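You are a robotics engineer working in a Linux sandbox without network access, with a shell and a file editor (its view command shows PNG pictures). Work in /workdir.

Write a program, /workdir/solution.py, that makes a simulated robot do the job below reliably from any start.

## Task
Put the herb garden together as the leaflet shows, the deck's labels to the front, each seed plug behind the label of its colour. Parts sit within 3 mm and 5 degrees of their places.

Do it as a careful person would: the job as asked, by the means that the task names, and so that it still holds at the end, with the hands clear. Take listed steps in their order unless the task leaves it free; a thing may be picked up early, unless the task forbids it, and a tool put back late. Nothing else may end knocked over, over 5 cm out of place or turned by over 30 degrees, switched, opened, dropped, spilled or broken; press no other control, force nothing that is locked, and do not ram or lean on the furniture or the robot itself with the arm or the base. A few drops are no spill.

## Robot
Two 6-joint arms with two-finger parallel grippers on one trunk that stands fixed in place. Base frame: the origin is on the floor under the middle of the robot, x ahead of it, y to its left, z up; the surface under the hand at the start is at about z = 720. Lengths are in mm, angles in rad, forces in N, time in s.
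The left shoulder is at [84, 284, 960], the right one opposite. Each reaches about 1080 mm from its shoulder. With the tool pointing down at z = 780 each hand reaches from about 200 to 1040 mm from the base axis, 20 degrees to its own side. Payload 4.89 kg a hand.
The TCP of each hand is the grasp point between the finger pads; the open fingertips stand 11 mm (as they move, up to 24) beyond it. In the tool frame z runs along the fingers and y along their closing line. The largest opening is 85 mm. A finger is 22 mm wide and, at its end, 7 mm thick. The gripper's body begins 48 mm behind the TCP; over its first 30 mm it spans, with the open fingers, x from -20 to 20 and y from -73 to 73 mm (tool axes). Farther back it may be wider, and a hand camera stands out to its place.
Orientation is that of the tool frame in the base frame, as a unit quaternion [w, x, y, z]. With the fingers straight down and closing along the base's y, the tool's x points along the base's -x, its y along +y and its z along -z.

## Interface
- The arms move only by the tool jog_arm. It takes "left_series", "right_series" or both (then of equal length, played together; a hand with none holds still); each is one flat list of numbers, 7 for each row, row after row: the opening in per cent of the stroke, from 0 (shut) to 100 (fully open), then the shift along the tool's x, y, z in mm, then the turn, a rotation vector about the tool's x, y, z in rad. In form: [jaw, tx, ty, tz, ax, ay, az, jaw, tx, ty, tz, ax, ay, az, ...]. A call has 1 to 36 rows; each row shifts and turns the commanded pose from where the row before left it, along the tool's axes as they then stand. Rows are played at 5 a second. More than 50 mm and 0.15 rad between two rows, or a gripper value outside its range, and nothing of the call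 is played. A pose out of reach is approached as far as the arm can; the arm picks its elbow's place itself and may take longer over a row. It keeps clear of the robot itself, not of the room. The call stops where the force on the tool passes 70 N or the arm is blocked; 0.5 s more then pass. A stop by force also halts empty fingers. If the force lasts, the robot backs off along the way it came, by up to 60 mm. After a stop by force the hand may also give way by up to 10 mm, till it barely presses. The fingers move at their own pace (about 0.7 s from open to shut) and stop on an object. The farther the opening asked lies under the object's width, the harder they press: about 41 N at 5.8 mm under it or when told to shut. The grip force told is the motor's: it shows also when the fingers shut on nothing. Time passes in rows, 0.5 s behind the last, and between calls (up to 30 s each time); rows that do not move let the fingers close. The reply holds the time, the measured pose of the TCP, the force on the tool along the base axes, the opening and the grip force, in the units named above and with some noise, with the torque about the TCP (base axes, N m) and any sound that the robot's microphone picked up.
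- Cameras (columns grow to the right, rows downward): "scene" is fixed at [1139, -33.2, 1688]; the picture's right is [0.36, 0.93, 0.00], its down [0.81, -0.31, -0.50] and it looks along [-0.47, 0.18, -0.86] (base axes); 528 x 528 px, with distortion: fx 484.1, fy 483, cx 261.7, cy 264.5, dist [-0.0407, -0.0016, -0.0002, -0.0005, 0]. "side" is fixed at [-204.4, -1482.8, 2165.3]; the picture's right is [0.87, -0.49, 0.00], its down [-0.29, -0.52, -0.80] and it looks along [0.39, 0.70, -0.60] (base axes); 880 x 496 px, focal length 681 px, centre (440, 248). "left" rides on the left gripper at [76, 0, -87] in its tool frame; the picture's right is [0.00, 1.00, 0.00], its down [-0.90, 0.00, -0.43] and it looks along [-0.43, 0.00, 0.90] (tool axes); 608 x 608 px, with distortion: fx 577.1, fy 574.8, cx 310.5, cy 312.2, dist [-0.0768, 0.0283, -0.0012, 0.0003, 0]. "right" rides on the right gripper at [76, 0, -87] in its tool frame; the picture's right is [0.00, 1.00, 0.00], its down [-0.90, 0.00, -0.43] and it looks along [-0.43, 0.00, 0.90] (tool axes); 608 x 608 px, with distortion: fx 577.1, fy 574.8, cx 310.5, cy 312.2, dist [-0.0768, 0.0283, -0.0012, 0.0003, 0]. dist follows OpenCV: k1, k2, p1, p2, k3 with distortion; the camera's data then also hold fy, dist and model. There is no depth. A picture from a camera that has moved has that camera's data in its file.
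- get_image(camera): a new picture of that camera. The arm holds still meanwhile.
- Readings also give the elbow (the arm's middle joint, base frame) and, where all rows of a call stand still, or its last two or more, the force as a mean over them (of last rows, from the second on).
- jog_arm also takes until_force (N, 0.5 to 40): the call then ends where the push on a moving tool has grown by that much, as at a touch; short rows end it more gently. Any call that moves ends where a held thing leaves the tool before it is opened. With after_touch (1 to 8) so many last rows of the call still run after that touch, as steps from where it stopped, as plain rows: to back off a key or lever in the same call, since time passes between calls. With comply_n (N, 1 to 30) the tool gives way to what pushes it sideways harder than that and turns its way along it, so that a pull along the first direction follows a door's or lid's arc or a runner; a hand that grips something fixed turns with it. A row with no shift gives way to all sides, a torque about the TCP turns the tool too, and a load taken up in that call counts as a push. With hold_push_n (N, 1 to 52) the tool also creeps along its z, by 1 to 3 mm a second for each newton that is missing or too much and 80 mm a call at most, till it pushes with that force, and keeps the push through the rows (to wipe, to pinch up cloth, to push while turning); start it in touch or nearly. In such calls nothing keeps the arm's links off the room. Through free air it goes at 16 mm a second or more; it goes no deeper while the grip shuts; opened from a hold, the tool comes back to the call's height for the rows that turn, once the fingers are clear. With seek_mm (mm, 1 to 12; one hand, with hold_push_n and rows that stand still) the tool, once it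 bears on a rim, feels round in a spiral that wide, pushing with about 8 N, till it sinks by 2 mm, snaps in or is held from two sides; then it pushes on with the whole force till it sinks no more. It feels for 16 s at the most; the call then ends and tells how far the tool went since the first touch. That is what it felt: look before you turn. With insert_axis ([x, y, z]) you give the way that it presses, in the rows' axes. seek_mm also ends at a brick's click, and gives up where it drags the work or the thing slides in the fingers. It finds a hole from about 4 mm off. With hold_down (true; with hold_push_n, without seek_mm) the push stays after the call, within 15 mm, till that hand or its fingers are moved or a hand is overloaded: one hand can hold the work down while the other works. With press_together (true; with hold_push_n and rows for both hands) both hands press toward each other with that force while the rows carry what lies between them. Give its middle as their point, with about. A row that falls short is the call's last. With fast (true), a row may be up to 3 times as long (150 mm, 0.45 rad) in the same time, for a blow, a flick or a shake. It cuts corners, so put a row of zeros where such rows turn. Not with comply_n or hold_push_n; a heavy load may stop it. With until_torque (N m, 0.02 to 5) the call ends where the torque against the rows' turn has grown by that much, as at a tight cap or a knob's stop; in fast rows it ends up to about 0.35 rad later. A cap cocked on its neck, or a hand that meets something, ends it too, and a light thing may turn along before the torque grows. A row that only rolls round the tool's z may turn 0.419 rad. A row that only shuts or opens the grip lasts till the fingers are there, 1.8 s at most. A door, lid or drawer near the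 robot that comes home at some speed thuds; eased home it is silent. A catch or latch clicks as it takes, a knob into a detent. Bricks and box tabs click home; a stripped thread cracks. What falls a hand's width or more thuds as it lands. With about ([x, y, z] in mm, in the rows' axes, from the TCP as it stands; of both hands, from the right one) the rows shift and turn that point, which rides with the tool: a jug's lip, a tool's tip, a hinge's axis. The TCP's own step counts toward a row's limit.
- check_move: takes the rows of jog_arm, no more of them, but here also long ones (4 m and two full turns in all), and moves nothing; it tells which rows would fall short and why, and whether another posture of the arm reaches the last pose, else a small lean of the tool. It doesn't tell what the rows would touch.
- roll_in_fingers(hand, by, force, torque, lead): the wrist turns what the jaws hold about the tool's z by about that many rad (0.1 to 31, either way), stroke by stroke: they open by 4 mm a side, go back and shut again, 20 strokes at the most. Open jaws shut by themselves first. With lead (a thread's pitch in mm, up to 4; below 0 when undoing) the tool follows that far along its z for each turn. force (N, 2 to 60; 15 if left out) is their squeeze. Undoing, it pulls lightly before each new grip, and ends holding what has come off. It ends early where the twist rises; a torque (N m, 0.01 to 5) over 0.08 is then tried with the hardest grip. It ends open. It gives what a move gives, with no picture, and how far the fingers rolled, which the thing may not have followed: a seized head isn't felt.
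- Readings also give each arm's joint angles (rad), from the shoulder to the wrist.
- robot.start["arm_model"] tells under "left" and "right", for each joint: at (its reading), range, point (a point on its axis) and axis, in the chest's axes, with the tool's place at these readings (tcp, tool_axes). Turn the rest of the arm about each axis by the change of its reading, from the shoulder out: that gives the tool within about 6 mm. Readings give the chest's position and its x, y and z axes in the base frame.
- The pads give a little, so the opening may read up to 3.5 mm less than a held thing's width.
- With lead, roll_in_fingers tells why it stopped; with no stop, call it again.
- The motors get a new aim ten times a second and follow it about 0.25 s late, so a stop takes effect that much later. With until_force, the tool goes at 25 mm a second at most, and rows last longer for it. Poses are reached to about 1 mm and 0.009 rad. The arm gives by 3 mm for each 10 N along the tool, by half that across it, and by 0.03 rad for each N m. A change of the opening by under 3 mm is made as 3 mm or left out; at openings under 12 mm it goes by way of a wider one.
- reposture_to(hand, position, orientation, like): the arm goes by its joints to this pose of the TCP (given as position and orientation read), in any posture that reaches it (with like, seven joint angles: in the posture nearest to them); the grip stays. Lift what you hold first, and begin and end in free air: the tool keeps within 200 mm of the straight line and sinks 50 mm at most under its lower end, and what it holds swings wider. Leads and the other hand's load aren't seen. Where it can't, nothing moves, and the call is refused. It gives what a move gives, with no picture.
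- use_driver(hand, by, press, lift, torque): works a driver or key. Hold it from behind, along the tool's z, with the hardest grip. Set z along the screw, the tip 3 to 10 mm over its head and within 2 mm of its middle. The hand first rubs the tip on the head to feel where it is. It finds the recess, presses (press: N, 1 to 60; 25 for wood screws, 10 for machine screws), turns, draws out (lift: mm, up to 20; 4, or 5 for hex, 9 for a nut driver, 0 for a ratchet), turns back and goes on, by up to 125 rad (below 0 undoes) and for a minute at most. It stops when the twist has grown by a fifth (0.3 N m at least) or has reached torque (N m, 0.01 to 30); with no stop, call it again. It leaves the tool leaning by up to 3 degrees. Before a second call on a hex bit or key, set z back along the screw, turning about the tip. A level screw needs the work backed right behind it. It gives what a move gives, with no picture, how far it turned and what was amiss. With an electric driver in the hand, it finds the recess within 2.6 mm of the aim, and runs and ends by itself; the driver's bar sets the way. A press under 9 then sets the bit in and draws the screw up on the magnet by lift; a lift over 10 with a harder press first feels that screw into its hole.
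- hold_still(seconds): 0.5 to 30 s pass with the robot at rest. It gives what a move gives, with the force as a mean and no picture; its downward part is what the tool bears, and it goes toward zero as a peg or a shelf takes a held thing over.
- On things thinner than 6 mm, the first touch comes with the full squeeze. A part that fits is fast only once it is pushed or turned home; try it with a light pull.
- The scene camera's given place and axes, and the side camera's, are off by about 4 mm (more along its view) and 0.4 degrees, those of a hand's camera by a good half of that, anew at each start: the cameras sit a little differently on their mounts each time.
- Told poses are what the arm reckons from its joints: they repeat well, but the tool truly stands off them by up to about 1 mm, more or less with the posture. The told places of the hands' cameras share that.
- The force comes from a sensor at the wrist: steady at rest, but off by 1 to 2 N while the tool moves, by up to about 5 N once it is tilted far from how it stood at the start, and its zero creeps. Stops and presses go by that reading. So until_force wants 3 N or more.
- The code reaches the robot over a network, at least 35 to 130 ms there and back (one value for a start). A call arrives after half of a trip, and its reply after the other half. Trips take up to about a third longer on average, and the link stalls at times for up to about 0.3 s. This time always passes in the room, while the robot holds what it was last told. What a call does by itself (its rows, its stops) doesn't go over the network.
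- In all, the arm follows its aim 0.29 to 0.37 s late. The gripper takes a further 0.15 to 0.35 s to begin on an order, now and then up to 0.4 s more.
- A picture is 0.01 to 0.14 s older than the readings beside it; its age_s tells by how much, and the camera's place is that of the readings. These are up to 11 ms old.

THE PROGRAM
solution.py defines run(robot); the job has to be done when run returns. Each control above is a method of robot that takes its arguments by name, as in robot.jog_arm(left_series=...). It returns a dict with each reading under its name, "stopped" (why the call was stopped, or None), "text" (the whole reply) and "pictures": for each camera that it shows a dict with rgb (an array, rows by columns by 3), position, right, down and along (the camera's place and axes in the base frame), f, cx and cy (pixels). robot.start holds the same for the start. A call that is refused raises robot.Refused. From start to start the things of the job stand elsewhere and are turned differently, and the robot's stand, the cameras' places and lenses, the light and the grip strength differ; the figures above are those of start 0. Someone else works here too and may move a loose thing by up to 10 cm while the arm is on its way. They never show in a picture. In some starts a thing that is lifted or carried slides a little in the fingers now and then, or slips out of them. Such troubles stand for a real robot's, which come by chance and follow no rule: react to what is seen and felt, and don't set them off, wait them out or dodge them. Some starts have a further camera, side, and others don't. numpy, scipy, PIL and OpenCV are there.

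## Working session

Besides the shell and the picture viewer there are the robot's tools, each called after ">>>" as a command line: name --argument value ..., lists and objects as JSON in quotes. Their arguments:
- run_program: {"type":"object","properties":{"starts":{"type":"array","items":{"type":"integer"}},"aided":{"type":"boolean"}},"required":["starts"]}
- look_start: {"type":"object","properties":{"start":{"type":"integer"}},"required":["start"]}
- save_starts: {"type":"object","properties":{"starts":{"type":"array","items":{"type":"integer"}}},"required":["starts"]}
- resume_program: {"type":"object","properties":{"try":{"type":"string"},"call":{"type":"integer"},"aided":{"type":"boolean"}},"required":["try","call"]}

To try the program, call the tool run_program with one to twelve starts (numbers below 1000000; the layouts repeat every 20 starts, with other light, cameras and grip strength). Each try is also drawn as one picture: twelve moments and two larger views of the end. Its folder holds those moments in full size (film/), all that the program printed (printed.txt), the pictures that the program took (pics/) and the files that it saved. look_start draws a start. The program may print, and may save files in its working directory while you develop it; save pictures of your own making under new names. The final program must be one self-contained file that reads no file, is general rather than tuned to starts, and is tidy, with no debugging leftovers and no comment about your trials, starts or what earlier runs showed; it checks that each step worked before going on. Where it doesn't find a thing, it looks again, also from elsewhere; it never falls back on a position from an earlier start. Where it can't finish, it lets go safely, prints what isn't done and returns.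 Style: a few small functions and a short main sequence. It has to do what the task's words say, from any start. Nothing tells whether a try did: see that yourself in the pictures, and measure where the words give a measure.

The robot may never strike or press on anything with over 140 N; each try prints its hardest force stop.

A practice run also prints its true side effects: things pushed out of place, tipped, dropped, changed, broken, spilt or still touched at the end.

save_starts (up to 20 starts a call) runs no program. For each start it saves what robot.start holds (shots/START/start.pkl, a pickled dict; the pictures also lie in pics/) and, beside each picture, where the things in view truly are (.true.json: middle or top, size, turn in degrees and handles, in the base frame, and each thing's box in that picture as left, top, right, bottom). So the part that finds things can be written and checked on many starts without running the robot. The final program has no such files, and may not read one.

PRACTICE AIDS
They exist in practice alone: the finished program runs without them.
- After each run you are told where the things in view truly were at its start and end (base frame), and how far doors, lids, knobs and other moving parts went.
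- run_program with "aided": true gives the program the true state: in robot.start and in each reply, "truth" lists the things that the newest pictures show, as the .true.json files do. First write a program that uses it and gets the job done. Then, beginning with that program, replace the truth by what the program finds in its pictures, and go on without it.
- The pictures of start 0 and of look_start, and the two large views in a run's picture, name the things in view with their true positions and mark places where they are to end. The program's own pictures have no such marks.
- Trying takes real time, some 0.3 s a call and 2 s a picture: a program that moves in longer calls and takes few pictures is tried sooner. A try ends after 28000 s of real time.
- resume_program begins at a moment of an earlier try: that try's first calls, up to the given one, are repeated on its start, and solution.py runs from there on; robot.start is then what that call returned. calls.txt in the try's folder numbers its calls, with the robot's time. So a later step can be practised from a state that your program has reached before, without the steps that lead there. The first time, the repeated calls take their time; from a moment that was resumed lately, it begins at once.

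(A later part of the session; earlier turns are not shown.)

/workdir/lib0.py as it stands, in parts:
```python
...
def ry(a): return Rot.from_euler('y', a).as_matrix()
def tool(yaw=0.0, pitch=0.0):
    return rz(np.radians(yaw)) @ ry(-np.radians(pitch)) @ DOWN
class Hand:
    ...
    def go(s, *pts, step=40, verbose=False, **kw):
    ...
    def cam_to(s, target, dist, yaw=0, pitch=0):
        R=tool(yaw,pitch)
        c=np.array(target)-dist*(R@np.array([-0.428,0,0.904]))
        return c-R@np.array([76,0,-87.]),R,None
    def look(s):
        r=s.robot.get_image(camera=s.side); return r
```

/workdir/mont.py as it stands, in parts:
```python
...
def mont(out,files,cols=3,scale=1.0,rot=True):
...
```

View /workdir/v/a.png

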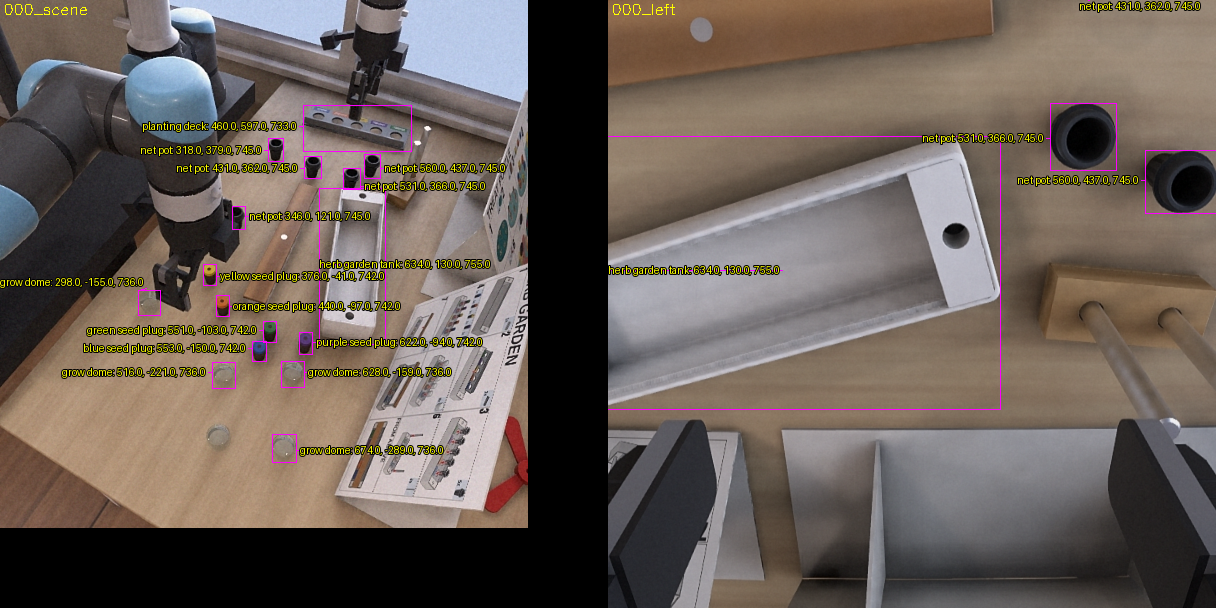

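>>> run_program --starts '[0]' --aided true

```text
start 0: the program ran to its end; ended at 51 s after 47 calls; force stops 0; side effects: none; picture: runs/004_start0/film.png
truly, at the start (base frame, mm): herb garden tank middle [677.0, 182.0, 755.0], turned -92.0 degrees; planting deck middle [700.0, 589.0, 733.0], turned 0.0 degrees; net pot middle [786.0, 108.0, 745.0], turned -152.0 degrees; green seed plug middle [676.0, -46.0, 742.0], turned -15.0 degrees; grow dome middle [489.0, -106.0, 736.0], turned 158.0 degrees; net pot middle [431.0, 213.0, 745.0], turned -80.0 degrees; purple seed plug middle [839.0, -57.0, 742.0], turned 26.0 degrees; grow dome middle [683.0, -200.0, 736.0], turned -106.0 degrees; net pot middle [828.0, 350.0, 745.0], turned 173.0 degrees; yellow seed plug middle [558.0, -111.0, 742.0], turned 51.0 degrees; grow dome middle [596.0, -249.0, 736.0], turned -147.0 degrees; net pot middle [532.0, 701.0, 745.0], turned -141.0 degrees; orange seed plug middle [550.0, -6.0, 742.0], turned -52.0 degrees; grow dome middle [798.0, -178.0, 736.0], turned 93.0 degrees; net pot middle [797.0, 248.0, 745.0], turned -80.0 degrees; blue seed plug middle [791.0, -109.0, 742.0], turned 38.0 degrees
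truly, at the end (base frame, mm): herb garden tank middle [677.0, 182.0, 755.0], turned -92.0 degrees; planting deck middle [700.0, 589.0, 733.0], turned 0.0 degrees; net pot middle [786.0, 108.0, 745.0], turned -152.0 degrees; green seed plug middle [676.0, -46.0, 742.0], turned -15.0 degrees; grow dome middle [489.0, -106.0, 736.0], turned 158.0 degrees; net pot middle [431.0, 213.0, 745.0], turned -80.0 degrees; purple seed plug middle [839.0, -57.0, 742.0], turned 26.0 degrees; grow dome middle [683.0, -200.0, 736.0], turned -106.0 degrees; net pot middle [828.0, 350.0, 745.0], turned 173.0 degrees; yellow seed plug middle [558.0, -111.0, 742.0], turned 51.0 degrees; grow dome middle [596.0, -249.0, 736.0], turned -147.0 degrees; net pot middle [532.0, 701.0, 745.0], turned -141.0 degrees; orange seed plug middle [550.0, -6.0, 742.0], turned -52.0 degrees; grow dome middle [798.0, -178.0, 736.0], turned 93.0 degrees; net pot middle [797.0, 248.0, 745.0], turned -80.0 degrees; blue seed plug middle [791.0, -109.0, 742.0], turned 38.0 degrees
0], 'yaw': -152.0, 'tilt': 0, 'foot_top_z': [720.0, 770.0]}, {'name': 'green seed plug', 'centre': [676.0, -46.0, 742.0], 'size': [25.0, 25.0, 44.0], 'yaw': -15.0, 'tilt': 0, 'foot_top_z': [720.0, 764.0]}, {'name': 'grow dome', 'centre': [489.0, -106.0, 736.0], 'size': [42.0, 42.0, 33.0], 'yaw': 158.0, 'tilt': 0, 'foot_top_z': [720.0, 753.0]}, {'name': 'net pot', 'centre': [431.0, 213.0, 745.0], 'size': [41.0, 41.0, 50.0], 'yaw': -80.0, 'tilt': 0, 'foot_top_z': [720.0, 770.0]}, {'name': 'purple seed plug', 'centre': [839.0, -57.0, 742.0], 'size': [25.0, 25.0, 44.0], 'yaw': 26.0, 'tilt': 0, 'foot_top_z': [720.0, 764.0]}, {'name': 'grow dome', 'centre': [683.0, -200.0, 736.0], 'size': [42.0, 42.0, 33.0], 'yaw': -106.0, 'tilt': 0,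 'foot_top_z': [720.0, 753.0]}, {'name': 'net pot', 'centre': [828.0, 350.0, 745.0], 'size': [41.0, 41.0, 50.0], 'yaw': 173.0, 'tilt': 0, 'foot_top_z': [720.0, 770.0]}, {'name': 'yellow seed plug', 'centre': [558.0, -111.0, 742.0], 'size': [25.0, 25.0, 44.0], 'yaw': 51.0, 'tilt': 0, 'foot_top_z': [720.0, 764.0]}, {'name': 'grow dome', 'centre': [596.0, -249.0, 736.0], 'size': [42.0, 42.0, 33.0], 'yaw': -147.0, 'tilt': 0, 'foot_top_z': [720.0, 753.0]}, {'name': 'net pot', 'centre': [532.0, 701.0, 745.0], 'size': [41.0, 41.0, 50.0], 'yaw': -141.0, 'tilt': 0, 'foot_top_z': [720.0, 770.0]}, {'name': 'orange seed plug', 'centre': [550.0, -6.0, 742.0], 'size': [25.0, 25.0, 44.0], 'yaw': -52.0, 'tilt': 0, 'foot_top_z': [720.0, 764.0]}, {'name': 'grow dome', 'centre': [798.0, -178.0, 736.0], 'size': [42.0, 42.0, 33.0], 'yaw': 93.0, 'tilt': 0, 'foot_top_z': [720.0, 753.0]}, {'name': 'net pot', 'centre': [797.0, 248.0, 745.0], 'size': [41.0, 41.0, 50.0], 'yaw': -80.0, 'tilt': 0, 'foot_top_z': [720.0, 770.0]}, {'name': 'blue seed plug', 'centre': [791.0, -109.0, 742.0], 'size': [25.0, 25.0, 44.0], 'yaw': 38.0, 'tilt': 0, 'foot_top_z': [720.0, 764.0]}], 'pictures': {}}
['stopped', 'text', 'taken', 'truth', 'pictures']
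left t 39.0 want [520, 250, 920] at [520.  250.1 919.8] w 85.2 F [0.9 1.  0.2] T [-0.11, 0.14, 0.0] None
right t 42.6 want [ 520.          -58.94953254 1041.2714941 ] at [ 520.5  -59.  1041.2] w 85.2 F [ 2.  -0.3  0.3] T [0.02, 0.07, 0.2] None
left t 45.8 want None at [520.5 250.1 919.8] w 85.2 F [-0.1 -0.1  0.1] T [0.0, -0.01, 0.02] None
left t 49.2 want None at [520.5 250.1 920.1] w 45.2 F [ 0.7  0.3 -0.7] T [-0.03, 0.1, -0.01] None
left t 50.7 want None at [520.4 250.1 920.1] w 15.2 F [ 0.8  0.8 -0.4] T [-0.1, 0.12, -0.01] None
```

```bash
cd /workdir; D=$(ls -d runs/* | tail -1); cut -c1-700 $D/printed.txt; ls $D/pics | grep png | tr '\n' ' '
```

```text
right t 1.6 want [500, -200, 950] at [ 500.3 -200.3  950. ] w 85.2 F [ 1.  -1.2 -0.5] T [0.17, 0.15, 0.0] None
[ 2. -2.  0.]
  raw [100, 0, 0, 0, 0, 0, 0] 1 t 2.5 [ 500.1 -200.1  950.2] [0. 0. 0.] 85.2 [ 1.3 -0.5 -0.5]
  raw [100, 0, 0, 0, 0, 0, 0] 1 t 3.4 [ 500.2 -200.1  950.2] [0. 0. 0.] 85.2 [ 1.6 -0.5 -0.4]
  raw [100, 0, 0, 0, 0, 0, 0] 1 t 4.3 [ 500.2 -200.1  950.2] [0. 0. 0.] 85.2 [ 1.4 -0.7 -0.5]
  raw [100, 0, 0, 0, 0, 0, 0] 5 t 6.0 [ 500.1 -200.1  950.2] [0. 0. 0.] 85.2 [ 1.5 -0.7 -0.4]
  raw [100, 0.3, 0, 0, 0, 0, 0] 1 t 7.0 [ 500.1 -200.1  950.2] [0. 0. 0.] 85.2 [ 1.4 -0.5 -0.5]
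  raw [100, 0.3, 0, 0, 0, 0, 0] 1 t 7.9 [ 499.3 -199.7  950.2] [0. 0. 0.] 85.2 [ 1.5 -0.7 -0.2]
  raw [100, 0.3, 0, 0, 0, 0, 0] 1 t 8.8 [ 499.3 -199.8  950.2] [0. 0. 0.] 85.2 [ 1.6 -0.5 -0.2]
  raw [100, 0.3, 0, 0, 0, 0, 0] 1 t 9.7 [ 498.9 -200.8  950. ] [0. 0. 0.] 85.2 [ 1.2 -0.2 -0.2]
  raw [100, -0.3, 0, 0, 0, 0, 0] 1 t 10.7 [ 498.9 -200.8  950. ] [0. 0. 0.] 85.2 [ 1.   0.1 -0.5]
  raw [100, -0.3, 0, 0, 0, 0, 0] 1 t 11.6 [ 498.9 -200.8  950. ] [0. 0. 0.] 85.2 [ 1.1 -0.2 -0.7]
  raw [100, -0.3, 0, 0, 0, 0, 0] 1 t 12.5 [ 500.1 -200.   950.2] [0. 0. 0.] 85.2 [ 0.7 -0.2 -0.6]
  raw [100, -0.3, 0, 0, 0, 0, 0] 1 t 13.4 [ 500.1 -200.1  950.3] [0. 0. 0.] 85.2 [ 0.9 -0.1 -0.8]
  raw [100, 0, 0, 0, 0, 0, 0.003] 1 t 14.4 [ 500.1 -200.1  950.3] [0. 0. 0.] 85.2 [ 0.8 -0.2 -0.9]
  raw [100, 0, 0, 0, 0, 0, 0.003] 1 t 15.3 [ 500.1 -200.1  950.3] [ 0.  0. -8.] 85.2 [ 0.8  0.2 -0.1]
  raw [100, 0, 0, 0, 0, 0, 0.003] 1 t 16.2 [ 500.1 -200.1  950.3] [ 0.  0. -8.] 85.2 [ 0.8  0.1 -0.2]
  raw [100, 0, 0, 0, 0, 0, -0.003] 1 t 17.1 [ 500.1 -200.1  950.3] [ 0.  0. -8.] 85.2 [ 0.9  0.2 -0.3]
  raw [100, 0, 0, 0, 0, 0, -0.003] 1 t 18.0 [ 500.1 -200.1  950.3] [0. 0. 0.] 85.2 [ 0.9  0.2 -0.6]
  raw [100, 0, 0, 0, 0, 0, -0.003] 1 t 18.9 [ 500.1 -200.1  950.3] [0. 0. 0.] 85.2 [ 1.1  0.3 -0.6]
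  raw [100, 30, 20, 10, 0, 0, 0] 3 t 20.3 [ 409.5 -140.5  919.8] [-2. -2.  0.] 85.2 [ 1.2 -0.9  0. ]
  raw [100, 0, 0, 0, 0, 0, 0] 2 t 21.4 [ 409.8 -140.7  919.9] [0. 0. 0.] 85.2 [ 0.6 -0.8  0. ]
  raw [100, -30, -20, -10, 0, 0, 0] 3 t 22.7 [ 500.3 -200.7  949.9] [2. 4. 0.] 85.2 [ 0.8  0.4 -0.1]
  raw [100, 0, 0, 0, 0, 0, 0] 2 t 23.8 [ 500.  -200.6  950. ] [0. 0. 0.] 85.2 [0.6 0.4 0.1]
  raw [100, 30, 20, 10, 0, 0, 0] 3 t 25.1 [ 409.9 -140.   919.9] [-2. -2.  0.] 85.2 [ 0.7  0.3 -0.4]
  raw [100, 0, 0, 0, 0, 0, 0] 2 t 26.3 [ 410.3 -140.2  920. ] [0. 0. 0.] 85.2 [ 0.8  0.1 -0.3]
  raw [100, -30, -20, -10, 0, 0, 0] 3 t 27.6 [ 500.1 -200.7  950. ] [2. 2. 0.] 85.2 [ 0.   0.9 -0.3]
  raw [100, 0, 0, 0, 0, 0, 0] 2 t 28.7 [ 500.  -200.7  950. ] [0. 0. 0.] 85.2 [ 0.2  0.5 -0.1]
  raw [100, 30, 20, 10, 0, 0, 0] 3 t 30.0 [ 409.5 -140.1  919.9] [-2. -2.  0.] 85.2 [ 0.8 -0.5  0.5]
  raw [100, 0, 0, 0, 0, 0, 0] 2 t 31.1 [ 409.7 -140.3  919.8] [0. 0. 0.] 85.2 [ 0.7 -0.4  0.2]
  raw [100, -30, -20, -10, 0, 0, 0] 3 t 32.7 [ 500.2 -200.3  950.3] [0. 2. 0.] 85.2 [ 0.8  0.  -0.3]
  raw [100, 0, 0, 0, 0, 0, 0] 2 t 33.8 [ 500.  -200.1  950.3] [0. 0. 0.] 85.2 [ 0.6 -0.3 -0.4]
[500.0, -200.1, 950.3] []
{'stopped': None, 'text': 'right hand would fall short: row 1 (row 1: joint 3 at its end (1 is at the shoulder); short by 472.0 mm and 0.0 rad; no clear posture reaches the last pose from here)', 'right hand would fall short': 'row 1 (row 1: joint 3 at its end (1 is at the shoulder); short by 472.0 mm and 0.0 rad; no clear posture reaches the last pose from here)', 'truth': [{'name': 'herb garden tank', 'centre': [677.0, 182.0, 755.0], 'size': [360.0, 100.0, 70.0], 'yaw': -92.0, 'tilt': 0, 'foot_top_z': [720.0, 790.0]}, {'name': 'planting deck', 'centre': [700.0, 589.0, 733.0], 'size': [288.0, 91.0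, 26.0], 'yaw': 0.0, 'tilt': 0, 'foot_top_z': [720.0, 746.0]}, {'name': 'net pot', 'centre': [7
{'stopped': None, 'text': 'every row is in reach', 'every row is in reach': '', 'truth': [{'name': 'herb garden tank', 'centre': [677.0, 182.0, 755.0], 'size': [360.0, 100.0, 70.0], 'yaw': -92.0, 'tilt': 0, 'foot_top_z': [720.0, 790.0]}, {'name': 'planting deck', 'centre': [700.0, 589.0, 733.0], 'size': [288.0, 91.0, 26.0], 'yaw': 0.0, 'tilt': 0, 'foot_top_z': [720.0, 746.0]}, {'name': 'net pot', 'centre': [786.0, 108.0, 745.0], 'size': [41.0, 41.0, 50.0], 'yaw': -152.0, 'tilt': 0, 'foot_top_z': [720.0, 770.0]}, {'name': 'green seed plug', 'centre': [676.0, -46.0, 742.0], 'size': [25.0, 25.0, 44.0], 'yaw': -15.0, 'tilt': 0, 'foot_top_z': [720.0, 764.0]}, {'name': 'grow dome', 'centre': [489.
{'stopped': None, 'text': 'right hand would fall short: row 1 (row 1: joint 6 at its end (1 is at the shoulder); short by 2.0 mm and 0.628 rad; another posture of the arm reaches the last pose)', 'right hand would fall short': 'row 1 (row 1: joint 6 at its end (1 is at the shoulder); short by 2.0 mm and 0.628 rad; another posture of the arm reaches the last pose)', 'truth': [{'name': 'herb garden tank', 'centre': [677.0, 182.0, 755.0], 'size': [360.0, 100.0, 70.0], 'yaw': -92.0, 'tilt': 0, 'foot_top_z': [720.0, 790.0]}, {'name': 'planting deck', 'centre': [700.0, 589.0, 733.0], 'size': [288.0, 91.0, 26.0], 'yaw': 0.0, 'tilt': 0, 'foot_top_z': [720.0, 746.0]}, {'name': 'net pot', 'centre': [7
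['stopped', 'text', 'taken', 'truth', 'pictures']
left t 39.0 want [520, 250, 920] at [520.  250.1 919.8] w 85.2 F [0.9 1.  0.2] T [-0.11, 0.14, 0.0] None
right t 42.6 want [ 520.          -58.94953254 1041.2714941 ] at [ 520.5  -59.  1041.2] w 85.2 F [ 2.  -0.3  0.3] T [0.02, 0.07, 0.2] None
left t 45.8 want None at [520.5 250.1 919.8] w 85.2 F [-0.1 -0.1  0.1] T [0.0, -0.01, 0.02] None
left t 49.2 want None at [520.5 250.1 920.1] w 45.2 F [ 0.7  0.3 -0.7] T [-0.03, 0.1, -0.01] None
left t 50.7 want None at [520.4 250.1 920.1] w 15.2 F [ 0.8  0.8 -0.4] T [-0.1, 0.12, -0.01] None
000_left.png 000_right.png 000_scene.png 000_side.png 042_right.png 046_right.png 049_right.png 051_right.png 052_left.png 054_right.png 055_left.png 
```

```bash
cd /workdir; cat > cam0.py <<'EOF'
import numpy as np, cv2, json
class V:
    def __init__(s,f):
        d=json.load(open(f[:-4]+'.json')); s.im=cv2.imread(f)
        s.pos=np.array(d['position']); s.A=np.array([d['right'],d['down'],d['along']]).T
        s.K=np.array([[d['f'],0,d['cx']],[0,d.get('fy',d['f']),d['cy']],[0,0,1]]); s.dist=np.array(d.get('dist',[0]*5),float)
    def project(s,P):
        c=(np.asarray(P,float)-s.pos)@s.A; x=c[...,0]/c[...,2]; y=c[...,1]/c[...,2]; r=x*x+y*y
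        k1,k2,p1,p2,k3=s.dist; g=1+k1*r+k2*r*r
        return np.stack([(x*g+2*p1*x*y+p2*(r+2*x*x))*s.K[0,0]+s.K[0,2]-.5,(y*g+p1*(r+2*y*y)+2*p2*x*y)*s.K[1,1]+s.K[1,2]-.5],-1)
    def plane(s,o,ex,ey,rx,ry,res,grid=10,gain=1.0):
        X,Y=np.meshgrid(np.arange(rx[0],rx[1],res),np.arange(ry[1],ry[0],-res))
        P=np.array(o)+X[...,None]*np.array(ex)+Y[...,None]*np.array(ey)
        m=s.project(P).astype(np.float32); im=cv2.remap(s.im,m[...,0],m[...,1],cv2.INTER_CUBIC)
        im=(255*(im/255.)**(1/gain)).astype(np.uint8)
        ov=im.copy()
        for x in range(int(np.ceil(rx[0]/grid))*grid,int(rx[1]),grid):
            u=int(round((x-rx[0])/res)); cv2.line(ov,(u,0),(u,9999),(0,255,255),1)
        for y in range(int(np.ceil(ry[0]/grid))*grid,int(ry[1]),grid):
            v=int(round((ry[1]-y)/res)); cv2.line(ov,(0,v),(9999,v),(0,255,255),1)
        im=cv2.addWeighted(im,0.8,ov,0.2,0)
        for x in range(int(np.ceil(rx[0]/grid))*grid,int(rx[1]),grid): cv2.putText(im,str(x),(int((x-rx[0])/res)+1,10),0,0.35,(0,255,255),1)
        for y in range(int(np.ceil(ry[0]/grid))*grid,int(ry[1]),grid): cv2.putText(im,str(y),(1,int((ry[1]-y)/res)-1),0,0.35,(0,255,255),1)
        return im
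EOF
python3 -c "
from cam0 import *; from mont import mont
P='runs/004_start0/pics/'
ims=[V(P+f'{n}_right.png').plane([520.4,250,920],[1,0,0],[0,0,1],(-140,140),(-30,230),0.5,20,1.8) for n in ('042','046','051','054')]
ims+=[cv2.resize(cv2.imread(P+n+'_left.png'),(520,520)) for n in ('052','055')]
mont('v/a.png',ims,3,1,False)"
```

```text
(no output)
```

View /workdir/v/a.png

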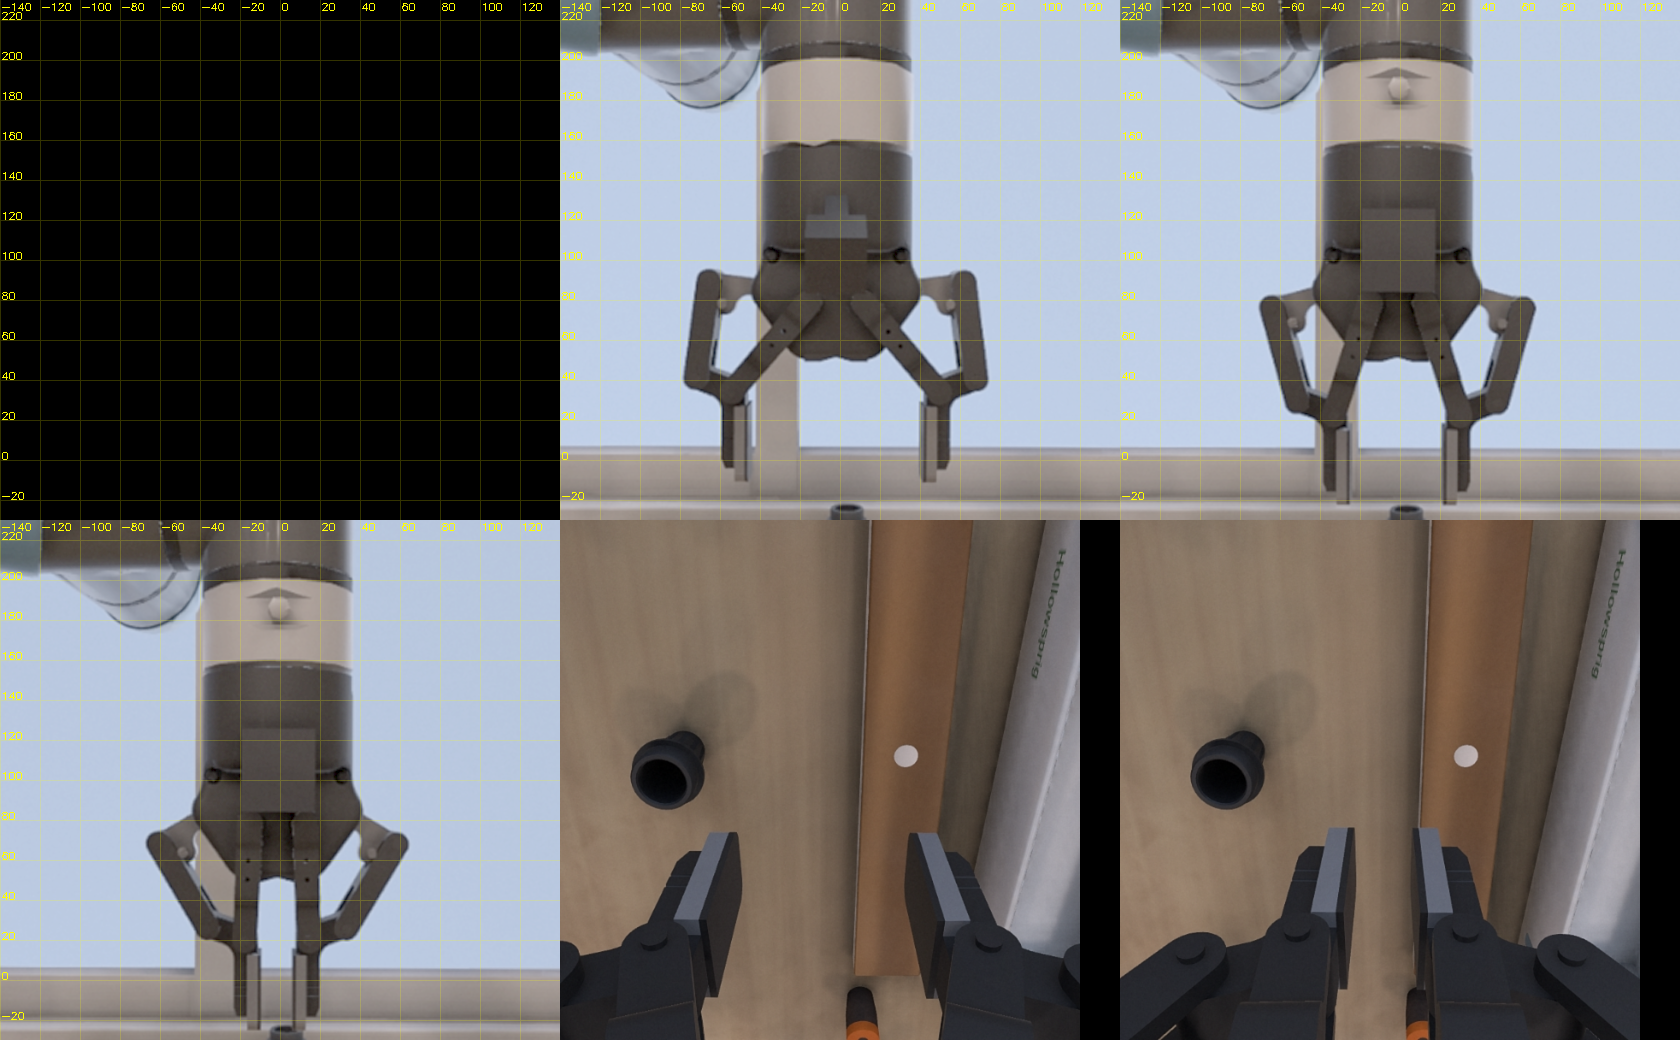

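```bash
cd /workdir; python3 -c "
from cam0 import *; from mont import mont
ims=[V('runs/004_start0/pics/049_right.png').plane([520.4,250,920],[1,0,0],[0,0,1],(-140,140),(-30,230),0.5,20,1.8)]
P='runs/002_start0/pics/'
def side(f,c,rx,ry,res,g,gain):
    v=V(P+f); d=np.array(c)-v.pos; d[2]=0; d/=np.linalg.norm(d)
    return v.plane(c,[d[1],-d[0],0],[0,0,1],rx,ry,res,g,gain)
ims+=[side('044_left.png',[431,213,720],(-35,35),(-10,60),0.13,5,2)]
ims+=[side('041_right.png',[558,-111,720],(-35,35),(-10,60),0.13,5,1.5)]
ims+=[side('052_left.png',[841,489,720],(-60,100),(-20,180),0.38,10,1.3)]
ims+=[V(P+'034_right.png').plane([677,182,790],[-0.035,-1,0],[1,-0.035,0],(90,200),(-55,55),0.21,10,1)]
ims+=[V(P+'048_left.png').plane([700,589,724],[1,0,0],[0,1,0],(40,150),(-55,55),0.21,10,1.3)]
mont('v/a.png',ims,3,1,False)"
```

```text
(no output)
```

View /workdir/v/a.png

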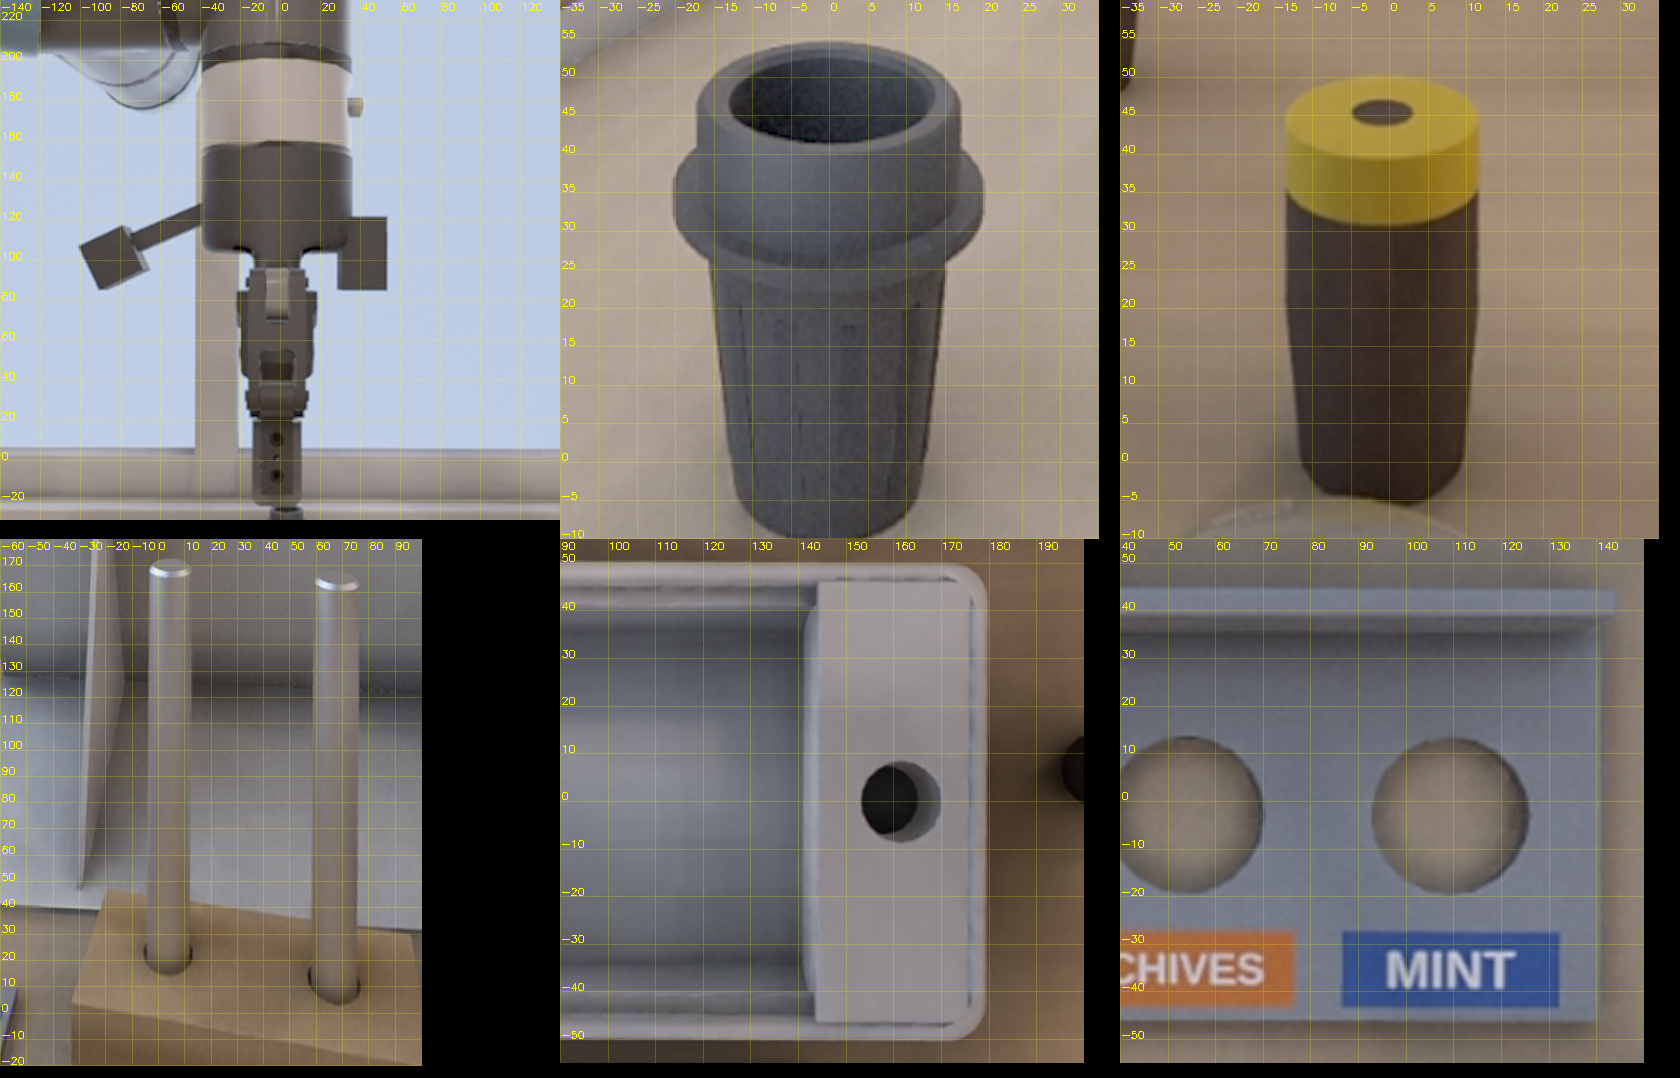

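```bash
cd /workdir
python3 -c "
import json,numpy as np
P=np.array([t['centre'] for i in range(20) for t in json.load(open(f'shots/{i}/pics/000_scene.true.json'))['things']]); print(P.min(0),P.max(0))"
cat lib0.py > solution.py; cat >> solution.py <<'EOF'
import io,contextlib
def campose(c,yaw,pitch):
    R=tool(yaw,pitch); return np.array(c)-R@np.array([76,0,-87.]),R,None
def run(robot):
  with contextlib.redirect_stdout(io.StringIO()):
    H={s:Hand(robot,s) for s in ('left','right')}
    T=robot.start['truth']; tank=np.array(T[0]['centre']); a=np.radians(T[0]['yaw']); u=np.array([np.cos(a),np.sin(a),0])
    if u[1]<0: u=-u
    log=[]
    park={'left':[330,470,1150],'right':[330,-470,1150]}
    for s,h in H.items(): h.go((h.pos+[0,0,60],None,None),(park[s],tool(),None))
    def shot(h,pose,tag):
        h.go(pose,(None,None,None),(None,None,None)); p=h.look()['pictures'][h.side]
        log.append(dict(tag=tag,side=h.side,pic=p,pos=h.pos,rot=h.rot,width=h.width,want=pose[0]))
    for s,h in H.items():
        ys=(480,170) if s=='left' else (-330,-20)
        for c,p in (((450,ys[0],1280),-25),((560,ys[0],1270),-5),((560,ys[1],1270),-5),((450,ys[1],1280),-25)):
            shot(h,campose(c,0,p),'survey')
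        top=tank+[0,0,35]
        shot(h,h.cam_to(top,400,0,0),'tank')
        shot(h,h.cam_to(top,400,0,25),'front')
        e=top-162*u
        for yaw,d in ((-60,280),(-60,160),(0,160),(60,160),(60,280)):
            shot(h,h.cam_to(e,d,yaw,0),'hole')
        shot(h,h.cam_to(top,280,0,0)[:2]+(35,),'grip')
        h.jaw=100
        if s=='left':
            d=np.array(T[1]['centre']); shot(h,h.cam_to(d,380,0,-10),'deck')
        else:
            shot(h,h.cam_to(T[7]['centre'],230,0,0),'dome'); shot(h,h.cam_to(T[9]['centre'],230,0,0),'plug')
        h.go((h.pos+[0,0,100],None,None),(park[s],tool(),None))
    pickle.dump(dict(log=log,truth=T),open('log.pkl','wb'))
EOF
```

```text
[ 259. -561.  733.] [885. 701. 755.]
```

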